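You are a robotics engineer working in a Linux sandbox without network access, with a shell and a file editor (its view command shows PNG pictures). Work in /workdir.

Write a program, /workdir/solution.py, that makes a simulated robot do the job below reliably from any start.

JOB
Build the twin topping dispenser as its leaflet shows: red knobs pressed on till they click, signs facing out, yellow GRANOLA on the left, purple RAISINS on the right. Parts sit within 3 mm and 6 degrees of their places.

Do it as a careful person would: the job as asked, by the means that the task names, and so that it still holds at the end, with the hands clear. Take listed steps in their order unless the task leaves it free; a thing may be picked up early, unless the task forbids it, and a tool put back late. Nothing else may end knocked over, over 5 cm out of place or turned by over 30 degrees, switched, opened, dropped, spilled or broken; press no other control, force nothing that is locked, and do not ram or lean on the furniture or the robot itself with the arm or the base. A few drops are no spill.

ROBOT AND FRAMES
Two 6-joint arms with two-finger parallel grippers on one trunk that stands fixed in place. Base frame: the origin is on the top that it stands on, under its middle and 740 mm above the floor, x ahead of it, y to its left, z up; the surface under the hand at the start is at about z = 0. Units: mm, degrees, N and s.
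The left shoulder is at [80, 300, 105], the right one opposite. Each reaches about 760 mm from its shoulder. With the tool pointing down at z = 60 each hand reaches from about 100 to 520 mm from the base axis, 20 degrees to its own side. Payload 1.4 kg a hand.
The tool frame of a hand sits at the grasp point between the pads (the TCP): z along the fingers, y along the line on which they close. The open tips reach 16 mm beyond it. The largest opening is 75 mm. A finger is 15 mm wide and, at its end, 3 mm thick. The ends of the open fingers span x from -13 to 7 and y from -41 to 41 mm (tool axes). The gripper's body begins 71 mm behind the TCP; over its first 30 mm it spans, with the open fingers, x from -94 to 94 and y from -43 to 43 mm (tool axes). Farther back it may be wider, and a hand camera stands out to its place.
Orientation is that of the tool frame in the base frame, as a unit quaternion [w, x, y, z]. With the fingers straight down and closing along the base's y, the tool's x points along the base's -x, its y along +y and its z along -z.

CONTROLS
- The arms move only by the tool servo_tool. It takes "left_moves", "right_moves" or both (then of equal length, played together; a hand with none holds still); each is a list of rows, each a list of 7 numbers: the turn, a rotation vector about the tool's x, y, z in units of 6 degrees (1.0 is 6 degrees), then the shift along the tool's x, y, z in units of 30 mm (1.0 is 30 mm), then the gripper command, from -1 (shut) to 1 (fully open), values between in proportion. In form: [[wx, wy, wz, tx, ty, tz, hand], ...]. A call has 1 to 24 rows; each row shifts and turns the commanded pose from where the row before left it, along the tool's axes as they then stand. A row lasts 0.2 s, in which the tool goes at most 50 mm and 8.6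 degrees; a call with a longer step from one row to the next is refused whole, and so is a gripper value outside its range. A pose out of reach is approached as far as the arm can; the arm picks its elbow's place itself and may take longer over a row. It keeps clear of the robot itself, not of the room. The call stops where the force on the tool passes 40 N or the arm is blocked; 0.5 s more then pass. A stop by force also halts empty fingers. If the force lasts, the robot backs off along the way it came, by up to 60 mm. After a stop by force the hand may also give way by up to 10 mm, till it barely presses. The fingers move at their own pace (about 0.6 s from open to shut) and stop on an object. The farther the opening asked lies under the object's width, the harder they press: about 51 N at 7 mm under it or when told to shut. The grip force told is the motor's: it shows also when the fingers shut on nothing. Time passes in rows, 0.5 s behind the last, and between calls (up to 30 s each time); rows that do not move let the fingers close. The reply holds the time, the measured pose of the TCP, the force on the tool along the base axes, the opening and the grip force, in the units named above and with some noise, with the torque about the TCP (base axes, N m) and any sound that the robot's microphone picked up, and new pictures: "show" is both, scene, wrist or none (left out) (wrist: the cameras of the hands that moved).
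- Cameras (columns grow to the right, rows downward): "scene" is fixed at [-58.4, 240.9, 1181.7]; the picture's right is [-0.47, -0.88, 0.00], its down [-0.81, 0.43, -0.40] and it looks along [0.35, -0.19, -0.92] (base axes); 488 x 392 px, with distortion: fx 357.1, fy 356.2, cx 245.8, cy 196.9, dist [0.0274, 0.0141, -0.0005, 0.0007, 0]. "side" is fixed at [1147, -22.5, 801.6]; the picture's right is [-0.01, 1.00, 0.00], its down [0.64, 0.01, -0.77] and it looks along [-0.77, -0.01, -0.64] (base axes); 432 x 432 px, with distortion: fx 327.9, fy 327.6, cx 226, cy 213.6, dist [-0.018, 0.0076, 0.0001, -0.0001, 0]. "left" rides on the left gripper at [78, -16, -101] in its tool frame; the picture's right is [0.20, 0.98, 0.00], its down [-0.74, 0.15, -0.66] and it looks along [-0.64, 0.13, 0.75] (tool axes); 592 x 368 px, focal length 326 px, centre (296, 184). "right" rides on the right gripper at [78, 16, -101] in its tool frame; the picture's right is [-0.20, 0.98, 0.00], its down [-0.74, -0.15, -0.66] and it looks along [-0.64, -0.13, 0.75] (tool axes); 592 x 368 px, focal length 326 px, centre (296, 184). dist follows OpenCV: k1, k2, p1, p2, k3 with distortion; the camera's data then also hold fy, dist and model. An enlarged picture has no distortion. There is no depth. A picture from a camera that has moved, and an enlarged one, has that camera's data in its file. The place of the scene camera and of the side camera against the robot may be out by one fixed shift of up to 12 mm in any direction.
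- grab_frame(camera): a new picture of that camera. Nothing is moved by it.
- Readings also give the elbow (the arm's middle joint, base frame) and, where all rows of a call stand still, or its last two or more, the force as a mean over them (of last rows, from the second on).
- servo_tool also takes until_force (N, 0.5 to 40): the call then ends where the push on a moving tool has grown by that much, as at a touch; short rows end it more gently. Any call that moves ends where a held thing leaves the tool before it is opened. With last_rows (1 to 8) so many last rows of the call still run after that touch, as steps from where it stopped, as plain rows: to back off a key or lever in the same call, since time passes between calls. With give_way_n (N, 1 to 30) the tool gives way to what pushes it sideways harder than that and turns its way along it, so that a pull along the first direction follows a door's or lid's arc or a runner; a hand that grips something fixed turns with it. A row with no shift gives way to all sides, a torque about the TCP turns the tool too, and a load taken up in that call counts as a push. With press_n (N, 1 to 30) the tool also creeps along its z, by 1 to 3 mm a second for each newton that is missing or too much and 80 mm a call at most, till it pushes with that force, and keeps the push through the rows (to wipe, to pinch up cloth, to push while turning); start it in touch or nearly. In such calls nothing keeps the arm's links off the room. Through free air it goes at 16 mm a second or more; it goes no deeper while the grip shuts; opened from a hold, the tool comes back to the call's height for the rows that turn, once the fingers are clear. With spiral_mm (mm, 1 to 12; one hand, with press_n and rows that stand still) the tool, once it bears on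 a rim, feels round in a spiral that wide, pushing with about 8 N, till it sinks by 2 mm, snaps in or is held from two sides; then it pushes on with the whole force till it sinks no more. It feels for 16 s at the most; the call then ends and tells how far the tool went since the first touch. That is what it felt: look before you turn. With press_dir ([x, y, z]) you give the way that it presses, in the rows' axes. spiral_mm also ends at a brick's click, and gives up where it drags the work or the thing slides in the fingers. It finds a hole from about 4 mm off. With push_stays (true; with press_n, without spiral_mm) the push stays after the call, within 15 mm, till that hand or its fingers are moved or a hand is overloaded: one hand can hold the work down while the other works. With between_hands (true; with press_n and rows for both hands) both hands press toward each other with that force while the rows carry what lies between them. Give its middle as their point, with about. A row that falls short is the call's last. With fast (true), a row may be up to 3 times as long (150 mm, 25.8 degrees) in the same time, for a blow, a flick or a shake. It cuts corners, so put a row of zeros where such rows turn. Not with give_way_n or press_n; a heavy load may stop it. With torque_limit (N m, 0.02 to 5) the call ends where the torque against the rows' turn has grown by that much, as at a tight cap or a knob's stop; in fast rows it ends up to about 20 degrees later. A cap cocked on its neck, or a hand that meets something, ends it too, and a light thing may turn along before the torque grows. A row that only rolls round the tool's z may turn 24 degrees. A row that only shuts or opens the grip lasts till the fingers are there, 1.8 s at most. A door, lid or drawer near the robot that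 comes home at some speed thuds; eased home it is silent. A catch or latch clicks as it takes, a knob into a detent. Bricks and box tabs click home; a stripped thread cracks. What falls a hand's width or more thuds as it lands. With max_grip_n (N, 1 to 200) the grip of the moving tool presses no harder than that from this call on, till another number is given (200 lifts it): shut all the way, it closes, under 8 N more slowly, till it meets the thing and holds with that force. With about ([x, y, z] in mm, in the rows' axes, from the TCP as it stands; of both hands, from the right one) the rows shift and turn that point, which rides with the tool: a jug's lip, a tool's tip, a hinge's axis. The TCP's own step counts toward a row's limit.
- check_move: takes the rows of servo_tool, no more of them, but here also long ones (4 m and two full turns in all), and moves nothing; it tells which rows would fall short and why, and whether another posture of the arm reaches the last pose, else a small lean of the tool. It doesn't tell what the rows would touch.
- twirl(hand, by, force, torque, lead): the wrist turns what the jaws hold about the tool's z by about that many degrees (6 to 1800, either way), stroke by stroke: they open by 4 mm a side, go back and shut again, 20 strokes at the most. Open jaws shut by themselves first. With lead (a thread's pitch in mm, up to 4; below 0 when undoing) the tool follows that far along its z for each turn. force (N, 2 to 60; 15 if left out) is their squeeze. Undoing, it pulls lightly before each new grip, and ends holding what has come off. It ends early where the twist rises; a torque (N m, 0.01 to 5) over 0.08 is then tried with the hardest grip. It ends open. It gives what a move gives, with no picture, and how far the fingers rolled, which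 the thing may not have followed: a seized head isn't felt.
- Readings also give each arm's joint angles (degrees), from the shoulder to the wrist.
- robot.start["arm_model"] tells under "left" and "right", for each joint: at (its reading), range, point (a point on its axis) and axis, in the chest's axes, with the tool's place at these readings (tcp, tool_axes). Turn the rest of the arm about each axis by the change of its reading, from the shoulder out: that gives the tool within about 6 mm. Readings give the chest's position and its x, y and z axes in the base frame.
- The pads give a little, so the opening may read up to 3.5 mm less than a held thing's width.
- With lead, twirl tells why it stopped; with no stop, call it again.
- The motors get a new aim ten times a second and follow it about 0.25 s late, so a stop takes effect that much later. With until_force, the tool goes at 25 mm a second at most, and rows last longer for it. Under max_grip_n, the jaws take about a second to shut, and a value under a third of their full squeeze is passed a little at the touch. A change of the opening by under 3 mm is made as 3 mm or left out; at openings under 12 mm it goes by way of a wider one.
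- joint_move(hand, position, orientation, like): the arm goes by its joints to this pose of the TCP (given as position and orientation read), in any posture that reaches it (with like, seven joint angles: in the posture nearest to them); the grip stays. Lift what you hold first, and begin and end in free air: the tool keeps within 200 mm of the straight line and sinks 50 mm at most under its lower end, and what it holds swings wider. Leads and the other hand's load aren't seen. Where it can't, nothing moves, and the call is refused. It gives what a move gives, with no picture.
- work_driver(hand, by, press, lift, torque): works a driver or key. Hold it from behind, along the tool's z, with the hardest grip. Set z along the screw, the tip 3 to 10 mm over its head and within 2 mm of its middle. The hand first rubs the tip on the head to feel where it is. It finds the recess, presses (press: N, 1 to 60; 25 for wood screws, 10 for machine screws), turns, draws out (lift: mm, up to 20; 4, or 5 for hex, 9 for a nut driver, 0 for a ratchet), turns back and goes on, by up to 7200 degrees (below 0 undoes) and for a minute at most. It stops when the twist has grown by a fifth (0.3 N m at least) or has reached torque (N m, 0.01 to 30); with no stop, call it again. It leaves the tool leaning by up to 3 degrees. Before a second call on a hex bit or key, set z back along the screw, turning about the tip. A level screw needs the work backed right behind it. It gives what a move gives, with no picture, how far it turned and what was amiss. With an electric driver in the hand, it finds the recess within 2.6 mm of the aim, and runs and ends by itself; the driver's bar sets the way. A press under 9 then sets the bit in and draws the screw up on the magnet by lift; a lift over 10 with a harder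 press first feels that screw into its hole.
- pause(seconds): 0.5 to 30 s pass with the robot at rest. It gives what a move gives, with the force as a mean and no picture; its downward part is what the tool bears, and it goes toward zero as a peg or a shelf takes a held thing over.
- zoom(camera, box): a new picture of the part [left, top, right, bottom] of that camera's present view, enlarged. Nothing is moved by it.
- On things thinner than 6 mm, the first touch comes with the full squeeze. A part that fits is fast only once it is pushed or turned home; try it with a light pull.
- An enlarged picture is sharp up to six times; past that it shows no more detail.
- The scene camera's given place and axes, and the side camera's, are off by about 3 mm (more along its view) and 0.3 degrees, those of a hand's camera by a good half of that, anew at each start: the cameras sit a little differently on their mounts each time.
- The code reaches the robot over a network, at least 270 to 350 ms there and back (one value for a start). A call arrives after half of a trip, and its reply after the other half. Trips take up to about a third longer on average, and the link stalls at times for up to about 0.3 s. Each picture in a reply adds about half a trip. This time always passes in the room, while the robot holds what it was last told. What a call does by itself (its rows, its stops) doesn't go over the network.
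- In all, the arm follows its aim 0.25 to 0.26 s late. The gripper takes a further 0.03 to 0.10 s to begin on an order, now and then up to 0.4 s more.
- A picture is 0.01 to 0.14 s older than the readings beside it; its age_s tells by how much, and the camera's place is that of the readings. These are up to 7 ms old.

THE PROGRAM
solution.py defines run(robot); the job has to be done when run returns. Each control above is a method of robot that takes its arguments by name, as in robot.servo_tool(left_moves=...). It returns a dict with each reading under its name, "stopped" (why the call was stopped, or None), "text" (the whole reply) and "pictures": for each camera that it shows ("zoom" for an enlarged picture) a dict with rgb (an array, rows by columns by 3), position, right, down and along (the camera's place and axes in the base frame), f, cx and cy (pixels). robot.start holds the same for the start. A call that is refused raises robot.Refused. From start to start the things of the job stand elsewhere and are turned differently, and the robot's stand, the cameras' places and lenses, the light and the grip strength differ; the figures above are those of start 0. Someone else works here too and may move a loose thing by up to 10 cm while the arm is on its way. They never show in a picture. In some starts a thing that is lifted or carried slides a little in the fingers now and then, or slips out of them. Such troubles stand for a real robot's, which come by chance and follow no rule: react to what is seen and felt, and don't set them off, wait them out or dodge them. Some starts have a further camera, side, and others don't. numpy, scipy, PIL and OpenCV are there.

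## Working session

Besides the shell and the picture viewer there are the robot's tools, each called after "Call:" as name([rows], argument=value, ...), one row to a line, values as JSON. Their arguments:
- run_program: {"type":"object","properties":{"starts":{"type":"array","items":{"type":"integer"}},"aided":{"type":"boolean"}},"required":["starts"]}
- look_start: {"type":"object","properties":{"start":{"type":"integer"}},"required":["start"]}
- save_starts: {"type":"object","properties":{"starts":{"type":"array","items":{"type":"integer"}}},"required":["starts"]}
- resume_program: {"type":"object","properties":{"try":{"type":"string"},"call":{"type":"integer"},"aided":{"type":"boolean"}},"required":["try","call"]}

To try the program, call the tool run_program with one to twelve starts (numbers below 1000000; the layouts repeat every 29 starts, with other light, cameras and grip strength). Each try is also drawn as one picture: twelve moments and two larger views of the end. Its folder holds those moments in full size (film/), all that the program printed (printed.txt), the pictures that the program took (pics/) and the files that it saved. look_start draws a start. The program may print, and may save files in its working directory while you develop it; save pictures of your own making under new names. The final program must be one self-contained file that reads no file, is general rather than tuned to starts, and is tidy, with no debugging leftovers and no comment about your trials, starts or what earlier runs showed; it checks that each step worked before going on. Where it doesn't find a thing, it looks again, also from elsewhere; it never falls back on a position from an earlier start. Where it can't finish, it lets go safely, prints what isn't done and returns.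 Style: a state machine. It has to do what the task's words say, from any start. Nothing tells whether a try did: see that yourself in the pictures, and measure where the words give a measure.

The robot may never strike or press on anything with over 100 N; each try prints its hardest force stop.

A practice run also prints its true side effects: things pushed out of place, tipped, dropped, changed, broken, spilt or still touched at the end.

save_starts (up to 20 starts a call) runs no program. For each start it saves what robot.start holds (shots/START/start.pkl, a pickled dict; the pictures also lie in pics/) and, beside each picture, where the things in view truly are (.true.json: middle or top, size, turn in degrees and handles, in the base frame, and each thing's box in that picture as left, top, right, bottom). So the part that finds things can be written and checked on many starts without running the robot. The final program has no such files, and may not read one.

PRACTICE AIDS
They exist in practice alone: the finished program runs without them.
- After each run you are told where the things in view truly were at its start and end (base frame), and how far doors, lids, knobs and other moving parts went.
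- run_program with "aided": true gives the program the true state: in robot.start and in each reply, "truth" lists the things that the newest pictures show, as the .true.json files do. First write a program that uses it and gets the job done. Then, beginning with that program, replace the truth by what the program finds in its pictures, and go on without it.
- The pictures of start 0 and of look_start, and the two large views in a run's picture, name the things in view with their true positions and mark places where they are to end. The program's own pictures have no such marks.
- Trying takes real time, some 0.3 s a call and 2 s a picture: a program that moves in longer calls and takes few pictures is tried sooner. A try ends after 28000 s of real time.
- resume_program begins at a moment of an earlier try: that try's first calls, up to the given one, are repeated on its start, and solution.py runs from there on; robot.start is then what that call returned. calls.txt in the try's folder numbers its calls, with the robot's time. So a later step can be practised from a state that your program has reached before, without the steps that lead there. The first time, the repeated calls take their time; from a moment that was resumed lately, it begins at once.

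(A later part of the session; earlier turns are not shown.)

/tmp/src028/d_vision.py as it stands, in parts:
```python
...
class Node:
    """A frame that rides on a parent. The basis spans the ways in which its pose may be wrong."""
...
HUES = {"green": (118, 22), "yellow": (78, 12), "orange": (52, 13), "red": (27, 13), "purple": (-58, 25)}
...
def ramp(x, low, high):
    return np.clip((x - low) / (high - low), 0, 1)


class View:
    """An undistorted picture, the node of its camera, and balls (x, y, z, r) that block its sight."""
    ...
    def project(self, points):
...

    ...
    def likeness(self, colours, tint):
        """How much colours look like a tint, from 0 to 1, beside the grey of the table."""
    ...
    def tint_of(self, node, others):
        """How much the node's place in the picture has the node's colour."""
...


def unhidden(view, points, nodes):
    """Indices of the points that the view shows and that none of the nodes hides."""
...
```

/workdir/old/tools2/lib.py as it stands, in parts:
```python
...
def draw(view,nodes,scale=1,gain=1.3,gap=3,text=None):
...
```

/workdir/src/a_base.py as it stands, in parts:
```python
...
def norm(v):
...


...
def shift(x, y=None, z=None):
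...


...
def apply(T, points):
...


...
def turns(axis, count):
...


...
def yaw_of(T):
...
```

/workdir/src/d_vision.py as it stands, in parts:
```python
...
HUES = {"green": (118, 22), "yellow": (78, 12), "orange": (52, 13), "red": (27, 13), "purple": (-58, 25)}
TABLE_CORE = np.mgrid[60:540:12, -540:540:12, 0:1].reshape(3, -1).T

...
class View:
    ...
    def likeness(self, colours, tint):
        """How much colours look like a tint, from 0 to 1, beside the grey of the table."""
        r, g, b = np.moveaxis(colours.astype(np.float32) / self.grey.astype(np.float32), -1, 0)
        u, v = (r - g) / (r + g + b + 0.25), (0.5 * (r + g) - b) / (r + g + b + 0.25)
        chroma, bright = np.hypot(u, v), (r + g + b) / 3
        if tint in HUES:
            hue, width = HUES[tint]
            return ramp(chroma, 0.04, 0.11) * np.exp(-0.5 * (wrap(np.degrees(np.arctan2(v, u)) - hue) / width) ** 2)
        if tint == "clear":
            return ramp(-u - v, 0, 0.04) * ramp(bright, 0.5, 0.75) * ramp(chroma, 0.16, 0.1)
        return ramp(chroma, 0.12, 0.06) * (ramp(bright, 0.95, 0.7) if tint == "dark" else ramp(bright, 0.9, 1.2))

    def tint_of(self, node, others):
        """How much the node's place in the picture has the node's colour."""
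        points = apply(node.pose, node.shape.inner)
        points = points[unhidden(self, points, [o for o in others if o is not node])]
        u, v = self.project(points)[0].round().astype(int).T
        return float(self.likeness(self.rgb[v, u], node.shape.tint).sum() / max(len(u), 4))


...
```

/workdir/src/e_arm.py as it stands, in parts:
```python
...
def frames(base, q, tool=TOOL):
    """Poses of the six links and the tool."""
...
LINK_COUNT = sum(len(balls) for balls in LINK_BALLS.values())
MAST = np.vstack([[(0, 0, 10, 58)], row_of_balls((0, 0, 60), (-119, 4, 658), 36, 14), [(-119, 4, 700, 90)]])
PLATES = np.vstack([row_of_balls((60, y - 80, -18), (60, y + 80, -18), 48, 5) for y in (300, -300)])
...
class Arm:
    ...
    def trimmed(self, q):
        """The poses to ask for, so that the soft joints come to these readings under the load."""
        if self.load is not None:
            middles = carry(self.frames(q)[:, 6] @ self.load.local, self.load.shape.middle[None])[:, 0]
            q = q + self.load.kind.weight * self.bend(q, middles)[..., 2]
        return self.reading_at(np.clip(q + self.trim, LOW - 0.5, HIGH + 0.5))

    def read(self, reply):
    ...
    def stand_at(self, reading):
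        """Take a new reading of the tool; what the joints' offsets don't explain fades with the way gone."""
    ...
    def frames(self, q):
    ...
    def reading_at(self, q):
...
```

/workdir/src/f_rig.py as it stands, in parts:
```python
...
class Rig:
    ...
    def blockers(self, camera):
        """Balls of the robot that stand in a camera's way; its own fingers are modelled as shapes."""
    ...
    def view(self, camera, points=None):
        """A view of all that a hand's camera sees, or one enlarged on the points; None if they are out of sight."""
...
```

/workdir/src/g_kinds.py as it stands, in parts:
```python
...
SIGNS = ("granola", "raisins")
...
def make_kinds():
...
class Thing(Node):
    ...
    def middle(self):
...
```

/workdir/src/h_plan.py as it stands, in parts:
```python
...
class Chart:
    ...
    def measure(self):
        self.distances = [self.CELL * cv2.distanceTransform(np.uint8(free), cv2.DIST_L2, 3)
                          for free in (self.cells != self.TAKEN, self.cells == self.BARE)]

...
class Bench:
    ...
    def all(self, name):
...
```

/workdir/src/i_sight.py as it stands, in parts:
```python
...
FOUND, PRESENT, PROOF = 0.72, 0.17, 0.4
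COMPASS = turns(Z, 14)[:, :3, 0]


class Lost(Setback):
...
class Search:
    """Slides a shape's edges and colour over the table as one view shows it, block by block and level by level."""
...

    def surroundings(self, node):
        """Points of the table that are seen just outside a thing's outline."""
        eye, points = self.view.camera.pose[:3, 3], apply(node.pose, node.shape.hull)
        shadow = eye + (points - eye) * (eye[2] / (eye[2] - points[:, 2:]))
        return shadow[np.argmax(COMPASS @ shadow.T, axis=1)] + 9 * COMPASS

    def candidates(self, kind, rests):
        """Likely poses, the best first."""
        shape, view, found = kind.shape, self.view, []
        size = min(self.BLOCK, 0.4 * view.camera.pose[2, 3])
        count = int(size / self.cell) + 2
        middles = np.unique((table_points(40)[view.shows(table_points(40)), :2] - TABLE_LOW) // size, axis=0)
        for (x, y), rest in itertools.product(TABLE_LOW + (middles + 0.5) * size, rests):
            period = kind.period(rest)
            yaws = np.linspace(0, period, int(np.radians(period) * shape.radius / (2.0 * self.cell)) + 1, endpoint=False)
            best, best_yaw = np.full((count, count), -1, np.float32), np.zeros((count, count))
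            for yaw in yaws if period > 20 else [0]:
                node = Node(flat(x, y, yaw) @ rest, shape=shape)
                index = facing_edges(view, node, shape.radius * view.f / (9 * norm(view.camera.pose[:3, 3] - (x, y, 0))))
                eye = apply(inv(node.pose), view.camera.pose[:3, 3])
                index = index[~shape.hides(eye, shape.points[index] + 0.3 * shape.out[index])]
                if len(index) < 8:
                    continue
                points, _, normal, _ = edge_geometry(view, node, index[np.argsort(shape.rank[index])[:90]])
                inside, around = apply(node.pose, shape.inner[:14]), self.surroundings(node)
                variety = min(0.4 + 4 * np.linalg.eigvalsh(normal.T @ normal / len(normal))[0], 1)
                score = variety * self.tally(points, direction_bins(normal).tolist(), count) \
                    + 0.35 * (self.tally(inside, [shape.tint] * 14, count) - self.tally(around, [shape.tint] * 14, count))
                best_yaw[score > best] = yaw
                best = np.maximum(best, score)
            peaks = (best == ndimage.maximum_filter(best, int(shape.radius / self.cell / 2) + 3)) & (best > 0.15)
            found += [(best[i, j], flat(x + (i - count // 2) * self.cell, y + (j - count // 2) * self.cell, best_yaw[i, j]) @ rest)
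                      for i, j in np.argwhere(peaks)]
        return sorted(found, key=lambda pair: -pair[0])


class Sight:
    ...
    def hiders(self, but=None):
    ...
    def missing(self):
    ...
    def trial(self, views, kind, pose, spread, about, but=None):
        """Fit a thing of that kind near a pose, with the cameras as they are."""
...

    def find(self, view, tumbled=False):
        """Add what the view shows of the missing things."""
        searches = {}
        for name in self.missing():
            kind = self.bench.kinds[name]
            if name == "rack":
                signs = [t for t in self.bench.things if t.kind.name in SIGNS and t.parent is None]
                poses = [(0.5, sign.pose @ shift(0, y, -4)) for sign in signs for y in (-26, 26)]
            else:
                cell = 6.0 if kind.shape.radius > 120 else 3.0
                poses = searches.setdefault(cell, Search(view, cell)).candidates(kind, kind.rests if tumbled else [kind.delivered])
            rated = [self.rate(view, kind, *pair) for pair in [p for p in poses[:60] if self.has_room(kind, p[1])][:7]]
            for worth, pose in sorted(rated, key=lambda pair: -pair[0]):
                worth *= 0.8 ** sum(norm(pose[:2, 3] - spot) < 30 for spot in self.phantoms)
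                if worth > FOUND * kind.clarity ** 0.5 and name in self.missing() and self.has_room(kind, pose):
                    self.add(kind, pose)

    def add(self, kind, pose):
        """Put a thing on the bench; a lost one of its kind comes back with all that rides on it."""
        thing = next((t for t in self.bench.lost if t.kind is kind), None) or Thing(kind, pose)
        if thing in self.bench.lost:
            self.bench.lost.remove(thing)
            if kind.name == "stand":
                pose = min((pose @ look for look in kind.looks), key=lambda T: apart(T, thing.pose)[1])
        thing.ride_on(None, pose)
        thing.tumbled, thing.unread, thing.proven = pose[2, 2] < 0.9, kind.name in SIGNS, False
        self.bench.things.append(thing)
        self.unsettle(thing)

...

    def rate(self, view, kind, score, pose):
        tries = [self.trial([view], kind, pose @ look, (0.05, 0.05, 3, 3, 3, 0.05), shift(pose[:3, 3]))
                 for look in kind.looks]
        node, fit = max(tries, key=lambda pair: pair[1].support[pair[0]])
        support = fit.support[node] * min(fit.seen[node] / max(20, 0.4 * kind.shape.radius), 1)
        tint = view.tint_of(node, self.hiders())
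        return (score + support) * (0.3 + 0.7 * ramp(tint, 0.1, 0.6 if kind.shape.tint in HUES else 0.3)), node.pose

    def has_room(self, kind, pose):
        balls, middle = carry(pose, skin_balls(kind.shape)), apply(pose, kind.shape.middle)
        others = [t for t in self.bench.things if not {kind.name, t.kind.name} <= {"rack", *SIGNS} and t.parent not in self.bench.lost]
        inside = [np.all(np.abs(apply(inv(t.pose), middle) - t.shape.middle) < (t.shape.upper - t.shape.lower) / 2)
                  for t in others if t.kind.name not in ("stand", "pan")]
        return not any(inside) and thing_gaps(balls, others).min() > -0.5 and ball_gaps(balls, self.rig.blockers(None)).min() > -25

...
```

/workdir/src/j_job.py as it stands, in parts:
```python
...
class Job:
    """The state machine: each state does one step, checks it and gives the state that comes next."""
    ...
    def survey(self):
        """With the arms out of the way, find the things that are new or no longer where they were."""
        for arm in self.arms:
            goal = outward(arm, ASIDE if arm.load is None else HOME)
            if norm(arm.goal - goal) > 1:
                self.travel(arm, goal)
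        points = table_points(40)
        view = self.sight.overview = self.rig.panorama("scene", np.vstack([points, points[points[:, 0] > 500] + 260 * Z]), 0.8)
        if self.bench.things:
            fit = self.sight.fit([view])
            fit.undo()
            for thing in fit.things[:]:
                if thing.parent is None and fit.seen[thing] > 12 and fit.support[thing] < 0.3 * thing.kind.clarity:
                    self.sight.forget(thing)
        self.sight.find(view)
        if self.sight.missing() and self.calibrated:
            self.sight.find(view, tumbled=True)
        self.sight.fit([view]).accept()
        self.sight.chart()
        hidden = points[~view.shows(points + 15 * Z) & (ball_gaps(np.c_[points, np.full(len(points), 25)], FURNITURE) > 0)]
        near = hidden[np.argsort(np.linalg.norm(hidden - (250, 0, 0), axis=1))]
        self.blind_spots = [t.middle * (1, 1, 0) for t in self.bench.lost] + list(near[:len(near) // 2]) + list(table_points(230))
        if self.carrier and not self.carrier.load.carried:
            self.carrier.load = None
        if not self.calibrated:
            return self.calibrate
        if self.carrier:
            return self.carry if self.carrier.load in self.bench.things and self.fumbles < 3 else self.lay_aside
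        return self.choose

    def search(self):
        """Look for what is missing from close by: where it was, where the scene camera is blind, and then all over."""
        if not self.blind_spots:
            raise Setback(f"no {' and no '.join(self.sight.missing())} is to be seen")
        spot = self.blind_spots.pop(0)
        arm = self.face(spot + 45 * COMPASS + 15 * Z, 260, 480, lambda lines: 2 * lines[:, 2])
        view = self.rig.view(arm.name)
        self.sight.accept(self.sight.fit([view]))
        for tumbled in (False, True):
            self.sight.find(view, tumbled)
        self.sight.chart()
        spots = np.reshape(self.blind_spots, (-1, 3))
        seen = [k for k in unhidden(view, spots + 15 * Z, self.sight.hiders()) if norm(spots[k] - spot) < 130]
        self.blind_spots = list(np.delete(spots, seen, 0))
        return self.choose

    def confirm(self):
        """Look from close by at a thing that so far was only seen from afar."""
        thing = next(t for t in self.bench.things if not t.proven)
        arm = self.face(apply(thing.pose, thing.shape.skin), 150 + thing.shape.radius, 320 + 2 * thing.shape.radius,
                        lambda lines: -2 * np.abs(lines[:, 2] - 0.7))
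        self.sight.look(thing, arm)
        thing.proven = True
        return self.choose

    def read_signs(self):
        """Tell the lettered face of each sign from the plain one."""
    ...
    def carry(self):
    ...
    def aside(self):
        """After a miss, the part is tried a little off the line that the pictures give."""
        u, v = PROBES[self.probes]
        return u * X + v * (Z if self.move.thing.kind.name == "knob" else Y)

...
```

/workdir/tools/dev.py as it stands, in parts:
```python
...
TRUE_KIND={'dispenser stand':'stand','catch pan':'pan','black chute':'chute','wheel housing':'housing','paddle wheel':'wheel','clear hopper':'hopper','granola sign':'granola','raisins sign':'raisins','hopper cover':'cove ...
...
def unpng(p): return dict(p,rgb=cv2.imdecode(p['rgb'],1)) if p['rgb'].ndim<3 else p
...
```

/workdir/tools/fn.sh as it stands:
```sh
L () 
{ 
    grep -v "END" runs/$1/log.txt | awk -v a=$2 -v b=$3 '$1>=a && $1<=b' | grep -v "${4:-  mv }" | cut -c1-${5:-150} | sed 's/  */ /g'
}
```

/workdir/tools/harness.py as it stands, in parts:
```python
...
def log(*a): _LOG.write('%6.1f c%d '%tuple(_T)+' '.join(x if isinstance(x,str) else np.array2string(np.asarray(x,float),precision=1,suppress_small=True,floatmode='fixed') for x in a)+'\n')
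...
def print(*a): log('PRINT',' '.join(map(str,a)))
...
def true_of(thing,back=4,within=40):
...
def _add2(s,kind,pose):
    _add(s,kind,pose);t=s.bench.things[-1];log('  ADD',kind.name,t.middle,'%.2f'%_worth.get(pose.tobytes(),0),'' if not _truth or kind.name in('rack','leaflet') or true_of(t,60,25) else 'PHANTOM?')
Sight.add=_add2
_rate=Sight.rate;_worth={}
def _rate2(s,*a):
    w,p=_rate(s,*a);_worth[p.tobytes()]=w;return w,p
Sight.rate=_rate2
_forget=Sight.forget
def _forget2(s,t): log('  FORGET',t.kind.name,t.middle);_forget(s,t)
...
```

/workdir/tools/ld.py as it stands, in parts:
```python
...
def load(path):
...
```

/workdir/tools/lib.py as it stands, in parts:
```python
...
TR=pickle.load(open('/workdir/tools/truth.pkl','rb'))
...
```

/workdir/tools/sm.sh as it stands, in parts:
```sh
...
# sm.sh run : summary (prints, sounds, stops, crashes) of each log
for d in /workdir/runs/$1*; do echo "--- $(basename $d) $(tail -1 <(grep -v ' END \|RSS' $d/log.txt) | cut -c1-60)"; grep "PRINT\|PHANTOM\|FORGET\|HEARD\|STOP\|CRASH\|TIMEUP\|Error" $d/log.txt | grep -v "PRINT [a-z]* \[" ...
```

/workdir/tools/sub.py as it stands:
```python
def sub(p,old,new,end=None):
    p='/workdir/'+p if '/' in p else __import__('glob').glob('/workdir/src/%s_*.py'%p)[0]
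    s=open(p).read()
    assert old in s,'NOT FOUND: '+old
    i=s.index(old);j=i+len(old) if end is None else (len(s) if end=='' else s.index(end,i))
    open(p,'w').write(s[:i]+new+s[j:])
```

```bash
cd /workdir; grep -A12 CRASH runs/029_start0/log.txt | head -16 | cut -c1-160; for s in 0 6 7 9 12 20; do echo "--- $s"; grep "ADD\|FORGET\|PRINT\|RSS\|TEXT" runs/029_start$s/log.txt | grep -v "PRINT [a-z]* \[" | sed 's/  */ /g;s/\.[0-9] c[0-9]*//;s/\[[^]]*\]//' | cut -c1-70 | tr '\n' '|'; echo; done
```

```text
 149.2 c59 CRASH ", line 983, in carry
    return np.concatenate([centres, np.broadcast_to(balls[..., 3:], centres.shape[:-1] + (1,))], -1)
                                    ~~~~~~~~~~~~~~~^^^^^^^^^^^^^^^^^^^^^^^^^^^^^^^^^^^^^^^^^^^
    return _broadcast_to(array, shape, subok=subok, readonly=True)
    it = np.nditer(
        (array,), flags=['multi_index', 'refs_ok', 'zerosize_ok'] + extras,
        op_flags=['readonly'], itershape=shape, order='C')
ValueError: operands could not be broadcast together with remapped shapes [original->remapped]: (1,0)  and requested shape (4,1,1)

 149.2 c59 PRINT grasp: operands could not be broadcast together with remapped shapes [original->remapped]: (1,0)  and requested shape (4,1,1)
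 149.2 c59 == recover chute right st 0  cost 1.5 w 57 [ 0.0  0.0 62.0] [ 0.0  0.0 16.0] cpu 20
 149.2 c59 CRASH ", line 983, in carry
    return np.concatenate([centres, np.broadcast_to(balls[..., 3:], centres.shape[:-1] + (1,))], -1)
                                    ~~~~~~~~~~~~~~~^^^^^^^^^^^^^^^^^^^^^^^^^^^^^^^^^^^^^^^^^^^
--- 0
 9 ADD leaflet  1.02 | 9 ADD stand  1.01 | 9 ADD pan  1.20 | 9 ADD pan  1.20 | 9 ADD wheel  1.24 | 9 ADD wheel  1.23 | 9 ADD knob  1.50 PHANTOM?| 9 ADD knob  1.39 | 9 ADD granola  1.42 | 9 ADD raisins  1.04 | 9 ADD rack  1.07 | 9 ADD housing  1.45 | 9 ADD housing  1.27 | 9 ADD cover  1.30 | 9 ADD cover  1.21 | 9 ADD chute  1.14 | 9 ADD chute  1.13 | 9 ADD hopper  0.87 | 9 ADD hopper  0.73 | 123 TEXT right hand would fall short: row 14, 15, 16, 17, 18, 19, 20,| 149 PRINT grasp: operands could not be broadcast together with remapp| 149 PRINT recover: operands could not be broadcast together with rema| 149 RSS 278 MB|
--- 6
 9 ADD leaflet  1.29 | 9 ADD stand  1.26 | 9 ADD pan  1.18 | 9 ADD pan  1.17 | 9 ADD wheel  1.33 | 9 ADD wheel  1.31 | 9 ADD knob  1.47 | 9 ADD knob  1.45 PHANTOM?| 9 ADD granola  1.44 | 9 ADD raisins  1.23 | 9 ADD rack  1.10 | 9 ADD housing  1.35 | 9 ADD cover  1.49 | 9 ADD cover  1.26 | 9 ADD chute  1.29 | 9 ADD chute  1.28 | 9 ADD hopper  0.96 | 9 ADD hopper  0.91 | 45 ADD housing  0.85 PHANTOM?| 129 PRINT confirm: the stand isn't where it was| 129 FORGET stand | 144 FORGET housing | 144 ADD stand  1.24 | 144 ADD housing  0.91 PHANTOM?| 202 PRINT grasp: operands could not be broadcast together with remapp| 202 PRINT recover: operands could not be broadcast together with rema| 202 RSS 265 MB|
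--- 7
 9 ADD leaflet  1.23 | 9 ADD stand  1.13 | 9 ADD pan  1.23 | 9 ADD pan  1.22 | 9 ADD wheel  1.22 | 9 ADD wheel  1.20 | 9 ADD knob  1.44 PHANTOM?| 9 ADD knob  0.86 PHANTOM?| 9 ADD granola  1.45 | 9 ADD raisins  1.23 | 9 ADD rack  1.05 | 9 ADD housing  1.40 | 9 ADD housing  1.38 | 9 ADD cover  1.41 | 9 ADD cover  1.28 | 9 ADD chute  1.22 | 9 ADD hopper  0.92 | 9 ADD hopper  0.81 | 77 ADD chute  0.78 PHANTOM?| 134 PRINT confirm: the chute isn't where it was| 134 FORGET chute | 150 FORGET knob | 150 ADD knob  0.83 PHANTOM?| 150 ADD chute  0.93 PHANTOM?| 165 PRINT confirm: the chute isn't where it was| 165 FORGET chute | 173 FORGET knob | 173 ADD knob  0.84 PHANTOM?| 173 ADD chute  0.93 PHANTOM?| 190 PRINT confirm: the chute isn't where it was| 190 FORGET chute | 198 FORGET knob | 198 ADD knob  0.84 PHANTOM?| 198 ADD chute  0.79 PHANTOM?| 247 PRINT grasp: operands could not be broadcast together with remapp| 247 PRINT recover: operands could not be broadcast together with rema| 247 RSS 295 MB|
--- 9
 9 ADD leaflet  1.31 | 9 ADD stand  1.12 | 9 ADD pan  1.28 | 9 ADD pan  1.22 | 9 ADD wheel  1.37 | 9 ADD wheel  1.36 | 9 ADD knob  1.41 | 9 ADD knob  0.79 PHANTOM?| 9 ADD granola  1.44 | 9 ADD raisins  1.39 | 9 ADD rack  1.09 | 9 ADD housing  1.49 | 9 ADD housing  1.25 | 9 ADD cover  1.48 | 9 ADD cover  1.23 | 9 ADD chute  1.36 | 9 ADD chute  1.24 | 9 ADD hopper  1.01 | 9 ADD hopper  0.90 | 139 PRINT grasp: operands could not be broadcast together with remapp| 139 PRINT recover: operands could not be broadcast together with rema| 139 RSS 270 MB|
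--- 12
 9 ADD leaflet  1.17 | 9 ADD stand  1.14 | 9 ADD pan  1.21 | 9 ADD pan  1.19 | 9 ADD wheel  1.37 | 9 ADD wheel  1.26 | 9 ADD knob  1.50 | 9 ADD knob  1.40 PHANTOM?| 9 ADD granola  1.49 | 9 ADD raisins  1.31 | 9 ADD rack  1.04 | 9 ADD housing  1.54 | 9 ADD housing  1.35 | 9 ADD cover  1.47 | 9 ADD cover  1.34 | 9 ADD chute  1.40 | 9 ADD chute  1.11 | 9 ADD hopper  1.13 | 9 ADD hopper  0.98 | 138 PRINT grasp: operands could not be broadcast together with remapp| 138 PRINT recover: operands could not be broadcast together with rema| 138 RSS 290 MB|
--- 20
 9 ADD leaflet  0.90 | 9 ADD stand  1.20 | 9 ADD pan  1.32 | 9 ADD pan  1.25 | 9 ADD wheel  1.44 | 9 ADD wheel  0.82 PHANTOM?| 9 ADD knob  1.44 | 9 ADD knob  1.38 PHANTOM?| 9 ADD granola  1.25 | 9 ADD housing  1.48 | 9 ADD housing  1.47 | 9 ADD cover  1.40 | 9 ADD cover  1.29 | 9 ADD chute  1.38 | 9 ADD chute  1.23 | 9 ADD hopper  1.16 | 9 ADD hopper  0.97 | 379 PRINT grasp: operands could not be broadcast together with remapp| 379 PRINT recover: operands could not be broadcast together with rema| 379 RSS 275 MB|
```

```bash
cd /workdir; python - <<'EOF'
exec(open('/workdir/tools/sub.py').read())
sub('e',"middles = carry(self.frames(q)[:, 6] @ self.load.local, self.load.shape.middle[None])[:, 0]","middles = (self.frames(q)[:, 6] @ self.load.local @ shift(self.load.shape.middle))[:, :3, 3]")
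sub('h',"self.distances = [self.CELL * cv2.distanceTransform(np.uint8(free), cv2.DIST_L2, 3)","self.distances = [self.CELL * cv2.distanceTransform(np.uint8(free), cv2.DIST_L2, 3).clip(0, 999)")
EOF
. tools/fn.sh; L 029_start7 8 250 "  mv \|PRINT [a-z]* \[" 200 | grep -v "^ *9\.[0-9] .*ADD" | head -70; grep "ADD knob" runs/029_start{7,9}/log.txt | head -8;  grep "ADD wheel" runs/029_start20/log.txt
```

```text
 9.3 c2 == survey cpu 1
 9.3 c11 == calibrate cpu 12
 33.5 c14 proof lea 37/0.60 sta 238/0.59 pan 51/0.52 whe 13/0.57 whe 26/0.54 cov 95/0.72 cov 20/0.53 hop 18/0.49
 39.9 c16 proof whe 75/0.59 kno? 17/0.69 gra 20/0.81 rac 90/0.61 cov 71/0.68
 51.1 c19 proof hou 20/0.57 hop 166/0.46
 72.3 c25 proof kno? 14/0.66 gra 23/0.68 rai 23/0.32 hop 321/0.33
 77.6 c27 proof gra 12/0.61 rai 19/0.40
 77.6 c27 ADD chute [509.5 209.1 19.0] 0.78 PHANTOM?
 86.4 c30 proof pan 28/0.32 kno? 11/0.71 hou 61/0.65
 96.5 c33 proof gra 17/0.55 rai 17/0.38
 104.4 c35 == choose cpu 17
 104.4 c35 == confirm cpu 17
 108.4 c37 look1 ri 0.1s d [-0.0 0.0 0.2 -0.0 -0.1 -0.0] *125/0.35 hop 249/0.25
 108.4 c37 proof pan 125/0.35 kno? 45/0.57
 108.4 c37 == choose cpu 17
 108.4 c37 == confirm cpu 17
 112.8 c39 CHANGE [ 0.0 -0.0 -0.1 -6.5 -10.4 0.0]
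 112.8 c39 look2 ri 0.1s d [ 0.0 0.0 0.0 -0.1 -0.0 0.0] *24/0.02 
 112.8 c39 CHANGE [ 0.0 -0.0 -0.1 -6.5 -10.4 0.0]
 112.8 c39 look3 ri 0.1s d [ 0.0 0.0 0.0 -0.1 -0.0 0.0] *24/0.02 
 112.8 c39 proof kno? 23/0.24
 112.8 c39 == choose cpu 18
 112.8 c39 == confirm cpu 18
 120.4 c42 look4 le 0.2s d [0.0 0.0 0.0 0.0 0.2 0.0] *21/0.71 lea 37/0.23 sta 44/0.50
 120.4 c42 proof gra 21/0.71 rai 28/0.57
 120.4 c42 == choose cpu 18
 120.4 c42 == confirm cpu 18
 125.1 c44 look5 le 0.1s d [ 0.0 -0.0 -0.1 0.0 0.1 0.0] *162/0.78 
 125.1 c44 proof hou 162/0.78 chu 21/0.81
 125.1 c44 == choose cpu 18
 125.1 c44 == confirm cpu 18
 129.2 c46 look6 le 0.2s d [-0.0 -0.0 -0.2 -0.2 -0.1 0.0] *74/0.68 sta 224/0.57
 129.2 c46 proof chu 74/0.68
 129.2 c46 == choose cpu 19
 129.2 c46 == confirm cpu 19
 134.2 c48 CHANGE [-0.0 0.0 2.4 7.3 -3.6 0.0]
 134.2 c48 look7 le 0.1s d [ 0.0 0.0 -0.3 1.9 -1.4 0.0] *73/0.14 
 134.2 c49 CHANGE [-0.0 0.0 -6.1 12.8 -4.8 0.0]
 134.2 c49 look8 le+si 0.2s d [ 0.0 -0.0 -0.1 0.6 -0.9 -0.0] *182/0.09 
 134.2 c49 PRINT confirm: the chute isn't where it was
 134.2 c49 == recover cpu 20
 134.2 c49 FORGET chute [522.3 204.4 19.0]
 134.2 c49 == survey cpu 20
 150.5 c61 FORGET knob [ 240.0 -808.4 14.5]
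 150.5 c61 ADD knob [ 247.6 -798.1 14.5] 0.83 PHANTOM?
 150.5 c61 ADD chute [ 134.8 -736.7 25.4] 0.93 PHANTOM?
 150.5 c61 == choose cpu 22
 150.5 c61 == confirm cpu 22
 162.8 c63 CHANGE [ 0.0 -0.0 1.9 3.0 -5.3 0.0]
 162.8 c63 look9 ri 0.1s d [ 0.0 0.0 0.1 0.3 0.1 -0.0] *26/0.05 chu 58/0.03
 162.8 c63 CHANGE [ 0.0 -0.0 1.9 3.0 -5.3 0.0]
 162.8 c63 look10 ri 0.1s d [ 0.0 0.0 0.1 0.3 0.1 -0.0] *26/0.05 chu 58/0.03
 162.8 c63 proof kno? 25/0.17 chu? 57/0.03
 162.8 c63 == choose cpu 23
 162.8 c63 == confirm cpu 23
 165.8 c65 look11 ri 0.1s d [ 0.0 -0.1 -0.0 0.1 -0.0 0.1] *60/0.07 
 165.8 c67 look12 ri+sc+si 0.2s d [ 0.0 -0.4 -0.1 -0.1 0.0 -0.1] *172/0.14 kno 27/0.17
 165.8 c67 PRINT confirm: the chute isn't where it was
 165.8 c67 == recover cpu 23
 165.8 c67 FORGET chute [ 134.7 -736.7 25.4]
 165.8 c67 == survey cpu 23
 173.1 c77 FORGET knob [ 251.3 -803.5 14.5]
 173.1 c77 ADD knob [ 248.1 -798.4 14.5] 0.84 PHANTOM?
 173.1 c77 ADD chute [ 134.8 -736.0 25.4] 0.93 PHANTOM?
 173.1 c77 == choose cpu 26
 173.1 c77 == confirm cpu 26
 186.9 c80 CHANGE [ -0.0 -0.0 1.2 -11.2 19.3 -0.0]
 186.9 c80 look13 ri 0.1s d [-0.0 0.0 0.1 -0.1 0.2 0.0] *25/0.08 chu 58/0.02
 186.9 c81 CHANGE [ -0.0 -0.0 0.5 -11.2 19.0 0.0]
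 186.9 c81 look14 ri+sc 0.1s d [-0.0 0.0 -0.0 -0.3 0.4 -0.0] *72/0.16 chu 126/0.20
runs/029_start7/log.txt:   9.3 c11   ADD knob [ 359.9 -345.9   14.5] 1.44 PHANTOM?
runs/029_start7/log.txt:   9.3 c11   ADD knob [ 247.5 -797.6   14.5] 0.86 PHANTOM?
runs/029_start7/log.txt: 150.5 c61   ADD knob [ 247.6 -798.1   14.5] 0.83 PHANTOM?
runs/029_start7/log.txt: 173.1 c77   ADD knob [ 248.1 -798.4   14.5] 0.84 PHANTOM?
runs/029_start7/log.txt: 198.2 c95   ADD knob [ 247.6 -798.2   14.5] 0.84 PHANTOM?
runs/029_start9/log.txt:   9.2 c11   ADD knob [239.0 -45.5  14.5] 1.41 
runs/029_start9/log.txt:   9.2 c11   ADD knob [764.6 -93.3  14.5] 0.79 PHANTOM?
   9.3 c11   ADD wheel [419.0 -39.8  20.3] 1.44 
   9.3 c11   ADD wheel [ 376.3 -489.3   20.3] 0.82 PHANTOM?
```

```bash
cd /workdir; . tools/fn.sh; L 029_start20 10 380 "  mv \|PRINT [a-z]* \[" 200 | cut -c1-170 | head -50; L 029_start6 44 205 "  mv \|PRINT [a-z]* \[" 200 | cut -c1-170| head -40
```

```text
 32.5 c14 proof sta 462/0.56 pan 50/0.37 hou 92/0.71 cov 38/0.50 cov 14/0.64 chu 16/0.58 hop 24/0.42
 40.5 c16 proof pan 83/0.50 kno 30/0.49 hou 16/0.59 chu 47/0.62
 52.9 c19 proof whe 48/0.58 gra 29/0.61 chu 34/0.66
 58.5 c21 proof lea 27/0.12 hou 24/0.57 cov 71/0.61 hop 210/0.30 hop 37/0.63
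 82.1 c27 proof lea 58/0.31 pan 36/0.64
 88.0 c29 proof lea 39/0.14 kno? 11/0.72
 99.2 c32 proof kno? 37/0.47
 105.2 c33 == choose cpu 25
 105.2 c33 == search cpu 25
 112.8 c36 == choose cpu 28
 112.8 c36 == search cpu 28
 112.8 c37 == choose cpu 28
 112.8 c37 == search cpu 28
 112.8 c38 == choose cpu 28
 112.8 c38 == search cpu 28
 119.6 c40 == choose cpu 31
 119.6 c40 == search cpu 31
 119.6 c41 == choose cpu 31
 119.6 c41 == search cpu 31
 119.6 c42 == choose cpu 31
 119.6 c42 == search cpu 31
 119.6 c43 == choose cpu 32
 119.6 c43 == search cpu 32
 133.8 c46 == choose cpu 34
 133.8 c46 == search cpu 34
 139.0 c48 == choose cpu 37
 139.0 c48 == search cpu 37
 144.3 c50 proof whe? 14/0.10
 144.3 c50 == choose cpu 40
 144.3 c50 == search cpu 40
 150.2 c52 == choose cpu 42
 150.2 c52 == search cpu 42
 155.6 c54 == choose cpu 44
 155.6 c54 == search cpu 44
 160.4 c56 == choose cpu 47
 160.4 c56 == search cpu 47
 167.4 c58 == choose cpu 49
 167.4 c58 == search cpu 49
 172.4 c60 == choose cpu 51
 172.4 c60 == search cpu 51
 177.2 c62 == choose cpu 53
 177.2 c62 == search cpu 53
 182.1 c64 == choose cpu 55
 182.1 c64 == search cpu 55
 187.4 c66 == choose cpu 56
 187.4 c66 == search cpu 56
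 198.5 c69 == choose cpu 58
 198.5 c69 == search cpu 58
 208.3 c72 == choose cpu 60
 208.3 c72 == search cpu 60
 45.1 c17 ADD housing [469.3 353.2 20.0] 0.85 PHANTOM?
 55.4 c20 proof pan 17/0.53 whe 38/0.46 rai 11/0.15 cov 20/0.61 hop 192/0.31
 63.5 c23 proof hou 19/0.67
 78.2 c27 proof gra 12/0.63 rai 13/0.44 cov 46/0.56 hou? 34/0.10
 83.4 c29 proof gra 15/0.58 rai 14/0.37 hou? 26/0.19
 93.9 c32 proof pan 80/0.46 kno? 14/0.75 chu 27/0.56
 124.9 c45 == choose cpu 17
 124.9 c45 == confirm cpu 17
 129.7 c47 look1 ri 0.2s d [ 0.0 0.0 -0.3 -0.1 -0.0 -0.0] *44/0.66 sta 431/0.14
 129.7 c47 PRINT confirm: the stand isn't where it was
 129.7 c47 == recover cpu 18
 129.7 c47 FORGET stand [ 321.9 -170.5 54.0]
 129.7 c47 == survey cpu 18
 144.2 c59 FORGET housing [468.0 353.1 20.0]
 144.2 c59 ADD stand [ 344.3 -150.5 54.0] 1.24 
 144.2 c59 ADD housing [437.3 430.7 29.0] 0.91 PHANTOM?
 144.2 c59 == choose cpu 22
 144.2 c59 == confirm cpu 22
 164.6 c62 look2 ri 0.1s d [ 0.0 0.0 -0.0 -0.2 -0.2 0.0] *49/0.60 sta 158/0.54
 164.6 c62 proof kno? 49/0.60 sta 158/0.54
 164.6 c62 == choose cpu 23
 164.6 c62 == confirm cpu 23
 168.9 c64 look3 ri 0.1s d [-0.0 -0.0 0.4 0.2 -0.2 -0.0] *33/0.73 rac 145/0.32 sta 42/0.59
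 168.9 c64 proof gra 33/0.73 rai 27/0.40
 168.9 c64 == choose cpu 23
 168.9 c64 == confirm cpu 23
 173.8 c66 look4 ri 0.1s d [ 0.0 -0.0 -0.1 0.0 0.0 0.0] *118/0.81 
 173.8 c66 proof hou 118/0.81
 173.8 c66 == choose cpu 24
 173.8 c66 == confirm cpu 24
 181.6 c69 CHANGE [ 3.0 3.0 90.0 -0.6 0.0 -1.7]
 181.6 c69 look5 le 0.1s d [-0.0 -0.0 -0.0 0.2 0.0 0.1] *78/0.15 
 181.6 c71 look6 le+sc+si 0.2s d [ 0.0 0.6 0.0 -0.7 0.0 -0.0] *266/0.21 
 181.6 c71 proof hou? 266/0.21
 181.6 c71 == choose cpu 24
 181.6 c73 == approach chute right st 1 cost 1.4 w 57 [ 0.0 0.0 62.0] [ 0.0 0.0 16.0] cpu 25
 188.5 c76 look7 ri 0.2s d [-0.0 -0.0 0.1 -0.0 -0.1 -0.0] *56/0.60 sta 37/0.68
 194.5 c78 look8 ri 0.1s d [-0.0 0.0 0.3 -0.1 0.1 -0.0] *116/0.60 
 194.5 c78 == grasp chute right st 1 cost 1.4 w 57 [ 0.0 0.0 62.0] [ 0.0 0.0 16.0] cpu 26
 202.5 c83 CRASH ", line 983, in carry
```

```bash
cd /workdir; cat tools/ld.py tools/lib.py | head -60; cat > tools/pv.py <<'EOF'
# pv.py run... : panorama with believed things -> v/a.png
exec(open('/workdir/tools/ld.py').read())
import glob
ims=[]
for run in sys.argv[2:]:
    P=pickle.load(open(f'runs/{run}/pano.pkl','rb'));js=sorted(glob.glob(f'runs/{run}/job[0-9]*.pkl'),key=lambda p:int(re.findall(r'job(\d+)',p)[0]))
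    job=load(js[0]);v=View(unpng(P['pic']),job.rig.cameras['scene']);ims.append(draw(v,job.bench.things,scale=float(sys.argv[1]),gap=3))
H=max(i.shape[0] for i in ims);cv2.imwrite('v/a.png',np.hstack([np.pad(i,((0,H-i.shape[0]),(0,4),(0,0))) for i in ims]))
print([i.shape for i in ims])
EOF
python tools/pv.py 0.7 029_start20 029_start7
```

```text
# offline: exec it; load(path) gives a job from a pickle with current sources
exec(open('/workdir/tools/lib.py').read())
_src=open('/workdir/tools/harness.py').read()
exec(_src[_src.index('def save_job'):_src.index('def run(')].replace("_T[1]=n","pass"))
import io
class R:
    class Refused(Exception): pass
def load(path):
    class U(pickle.Unpickler): pass
    sys.modules.setdefault('solution',sys.modules['__main__'])
    return load_job(R(),path)
def log(*a): print(*a)
def load_look(run,n):
    job=load(f'/workdir/runs/{run}/look{int(n):03d}.pkl');data,suspect=job.looked
    views=[View(dict(rgb=cv2.imdecode(j,1),f=f,cx=c[0],cy=c[1]),job.rig.cameras[name],job.rig.blockers(name)) for name,j,f,c in data]
    return job,views,suspect
# offline lib: exec it.  Loads the src modules plus helpers.
import glob,pickle,time,json,sys,os
for _f in sorted(glob.glob('/workdir/src/[a-y]_*.py')): exec(compile(open(_f).read(),_f,'exec'))
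exec(open('/workdir/tools/dev.py').read())
sys.path.insert(0,'/workdir/tools');from mont import mont
np.set_printoptions(precision=2,suppress=True,linewidth=170)
TR=pickle.load(open('/workdir/tools/truth.pkl','rb'))
def start_of(s): return pickle.load(open(f'/workdir/shots/{s}/start.pkl','rb'))
[(690, 828, 3), (738, 890, 3)]
```

View /workdir/v/a.png

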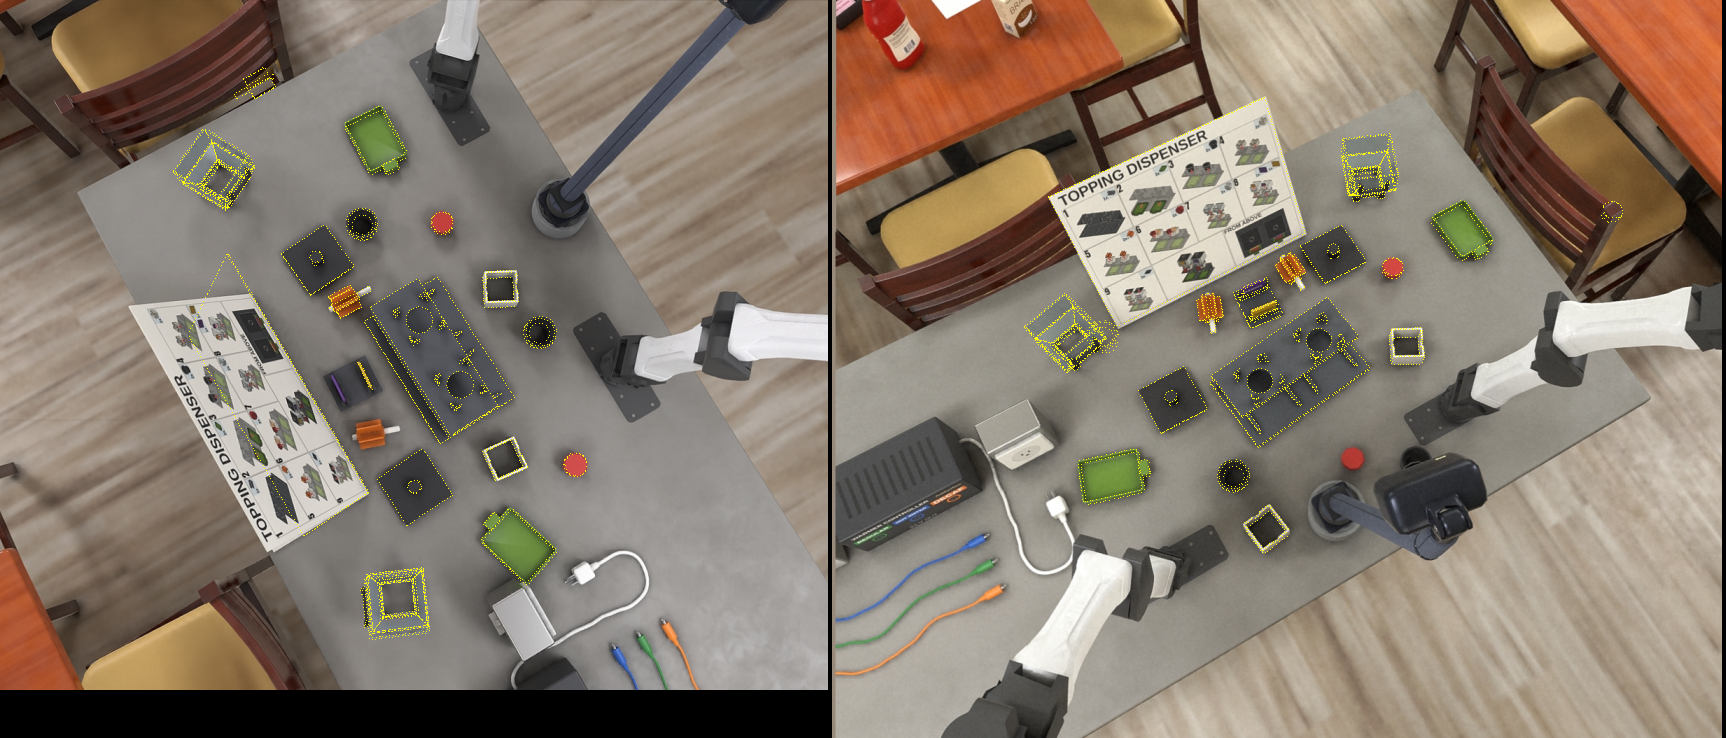

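```bash
cd /workdir; cat > /tmp/e3.py <<'EOF'
exec(open('/workdir/tools/sub.py').read())
sub('e','[(-119, 4, 700, 90)]','[(-119, 4, 700, 55)]')
sub('d','''        if tint == "clear":''','''        if tint == "grey":
            return ramp(chroma, 0.07, 0.035)
        if tint == "clear":''')
sub('d','''        points = apply(node.pose, node.shape.inner)
        points = points[unhidden(self, points, [o for o in others if o is not node])]
        u, v = self.project(points)[0].round().astype(int).T
        return float(self.likeness(self.rgb[v, u], node.shape.tint).sum() / max(len(u), 4))
''','''        return self.share(apply(node.pose, node.shape.inner), node.shape.tint, others)

    def share(self, points, tint, hiders):
        u, v = self.project(points[unhidden(self, points, hiders)])[0].round().astype(int).T
        return float(self.likeness(self.rgb[v, u], tint).sum() / max(len(u), 4))

    def surroundings(self, node):
        """Points of the table that are seen just outside a thing's outline."""
        eye, points = self.camera.pose[:3, 3], apply(node.pose, node.shape.hull)
        shadow = eye + (points - eye) * (eye[2] / np.maximum(eye[2] - points[:, 2:], 10))
        return shadow[np.argmax(COMPASS @ shadow.T, axis=1)] + 9 * COMPASS
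''')
sub('d','''TABLE_CORE = ''','''COMPASS = turns(Z, 14)[:, :3, 0]
TABLE_CORE = ''')
sub('i','COMPASS = turns(Z, 14)[:, :3, 0]\n','')
sub('i','    def surroundings(self, node):','','    def candidates(')
sub('i','self.surroundings(node)','view.surroundings(node)')
sub('i','''    def find(self, view, tumbled=False):''','''    def find(self, view):
        """Add what the view shows of the missing things. Those that were there before may have fallen over."""
        searches = {}
        for name in self.missing():
            kind = self.bench.kinds[name]
            if name == "rack":
                signs = [t for t in self.bench.things if t.kind.name in SIGNS and t.parent is None]
                poses = [(0.5, sign.pose @ shift(0, y, -4)) for sign in signs for y in (-26, 26)]
            else:
                cell = 6.0 if kind.shape.radius > 120 else 3.0
                fallen = kind.rests[1:] * any(t.kind is kind and t.proven for t in self.bench.lost)
                poses = searches.setdefault(cell, Search(view, cell)).candidates(kind, [kind.delivered, *fallen])
            rated = [self.rate(view, kind, *pair) for pair in [p for p in poses[:80] if self.plausible(view, kind, p[1])][:8]]
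            for worth, pose in sorted(rated, key=lambda pair: -pair[0]):
                worth *= 0.8 ** sum(norm(pose[:2, 3] - spot) < 30 for spot in self.phantoms)
                if worth > FOUND * kind.clarity ** 0.5 and name in self.missing() and self.plausible(view, kind, pose):
                    self.add(kind, pose)

''','    def add(self')
sub('i','''    def rate(self, view, kind, score, pose):''','''    def rate(self, view, kind, score, pose, but=None):
        """How well a thing of that kind can be made to fit near a pose, in edges and colour, and the pose that does."""
        tries = [self.trial([view], kind, pose @ look, (0.05, 0.05, 3, 3, 3, 0.05), shift(pose[:3, 3]), but)
                 for look in kind.looks]
        node, fit = max(tries, key=lambda pair: pair[1].support[pair[0]])
        support = fit.support[node] * min(fit.seen[node] / max(20, 0.4 * kind.shape.radius), 1)
        tint = view.tint_of(node, self.hiders(but))
        return (score + support) * (0.3 + 0.7 * ramp(tint, 0.1, 0.6 if kind.shape.tint in HUES else 0.3)), node.pose

    def plausible(self, view, kind, pose):
        """The leaflet faces the robot, a part has table around it, and nothing lies within another thing."""
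        if kind.name == "leaflet" and pose[:3, 1] @ pose[:3, 3] < 0:
            return False
        if kind.holds and view.share(view.surroundings(Node(pose, shape=kind.shape)), "grey", []) < 0.35:
            return False
''','        balls, middle = carry(pose, skin')
sub('j','''        if self.sight.missing() and self.calibrated:
            self.sight.find(view, tumbled=True)
''','')
sub('j','''        for tumbled in (False, True):
            self.sight.find(view, tumbled)
''','''        self.sight.find(view)
''')
sub('j','''        self.sight.look(thing, arm)
        thing.proven = True
''','''        self.sight.look(thing, arm)
        if self.sight.rate(self.sight.views[0], thing.kind, 0, thing.pose, thing)[0] < 0.26 * thing.kind.clarity:
            raise Lost(thing)
        thing.proven = True
''')
sub('tools/harness.py',"    w,p=_rate(s,*a);_worth[p.tobytes()]=w;return w,p","    w,p=_rate(s,*a);_worth[p.tobytes()]=w\n    if len(a)>4: log('  RATE',a[1].name,'%.2f'%w)\n    return w,p")
sub('tools/harness.py',"kind.name in('rack','leaflet') or true_of(t,60,25)","kind.name in('rack','leaflet','knob') or true_of(t,60,25)")
EOF
python /tmp/e3.py; cat > tools/t8.py <<'EOF'
# offline find on saved panoramas
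exec(open('/workdir/tools/lib.py').read())
class R:
    Refused=Exception
_K=make_kinds();make_kinds=lambda:_K
done=set()
for p in sorted(glob.glob('/workdir/runs/*/pano.pkl'))[::-1]:
    s=int(re.findall(r'start(\d+)',p)[0])
    if s in done or (sys.argv[1:] and str(s) not in sys.argv[1:]): continue
    done.add(s);P=pickle.load(open(p,'rb'));r=R();r.start=dict(P['start']);r.start['pictures']={k:unpng(v) for k,v in r.start['pictures'].items()}
    job=Job(r)
    for h,q in P['q'].items(): job.rig.arms[h].stand_at(job.rig.arms[h].reading_at(q))
    v=View(unpng(P['pic']),job.rig.cameras['scene'],job.rig.blockers('scene'));t0=time.time();job.sight.find(v)
    bad=[(t.kind.name,t.middle[:2].round()) for t in job.bench.things if t.kind.name not in('leaflet','rack') and not any(TRUE_KIND[u['name']]==t.kind.name and norm(u['centre']-t.middle)<30 for u in TR[s%29])]
    L=job.bench.all('leaflet');grey=min(v.share(v.surroundings(t),'grey',[]) for t in job.bench.things if t.kind.holds)
    print(s,'missing',job.sight.missing(),'unmatched',bad,'leaflet',L and (L[0].pose[:2,3].round(),round(yaw_of(L[0].pose))),'grey %.2f'%grey,'%.0fs'%(time.time()-t0),flush=True)
EOF
python tools/t8.py
```

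```text
9 missing ['knob'] unmatched [] leaflet (array([ 555., -327.]), -92) grey 0.95 8s
7 missing ['chute'] unmatched [('knob', array([ 360., -346.]))] leaflet (array([527., -32.]), -90) grey 0.90 8s
6 missing ['housing'] unmatched [('knob', array([ 169., -253.]))] leaflet (array([ 558., -116.]), -90) grey 0.97 7s
20 missing [] unmatched [('knob', array([204., -80.]))] leaflet (array([565.,  68.]), -85) grey 0.79 8s
12 missing [] unmatched [('knob', array([ 86., -93.]))] leaflet (array([554.,  60.]), -90) grey 0.90 8s
0 missing [] unmatched [('knob', array([ 268., -310.]))] leaflet (array([550., -56.]), -88) grey 0.89 8s
5 missing [] unmatched [('knob', array([151., -19.]))] leaflet (array([ 555., -166.]), -88) grey 0.96 8s
3 missing [] unmatched [('knob', array([ 232., -311.]))] leaflet (array([566., 110.]), -85) grey 0.97 7s
10 missing [] unmatched [('knob', array([ 202., -361.]))] leaflet (array([567., -90.]), -90) grey 0.88 8s
4 missing [] unmatched [('knob', array([ 133., -510.]))] leaflet (array([ 576., -314.]), -89) grey 1.00 8s
2 missing [] unmatched [('knob', array([  45., -463.]))] leaflet (array([ 573., -150.]), -93) grey 0.82 8s
1 missing [] unmatched [('knob', array([ 150., -672.]))] leaflet (array([ 572., -298.]), -90) grey 0.99 8s
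```

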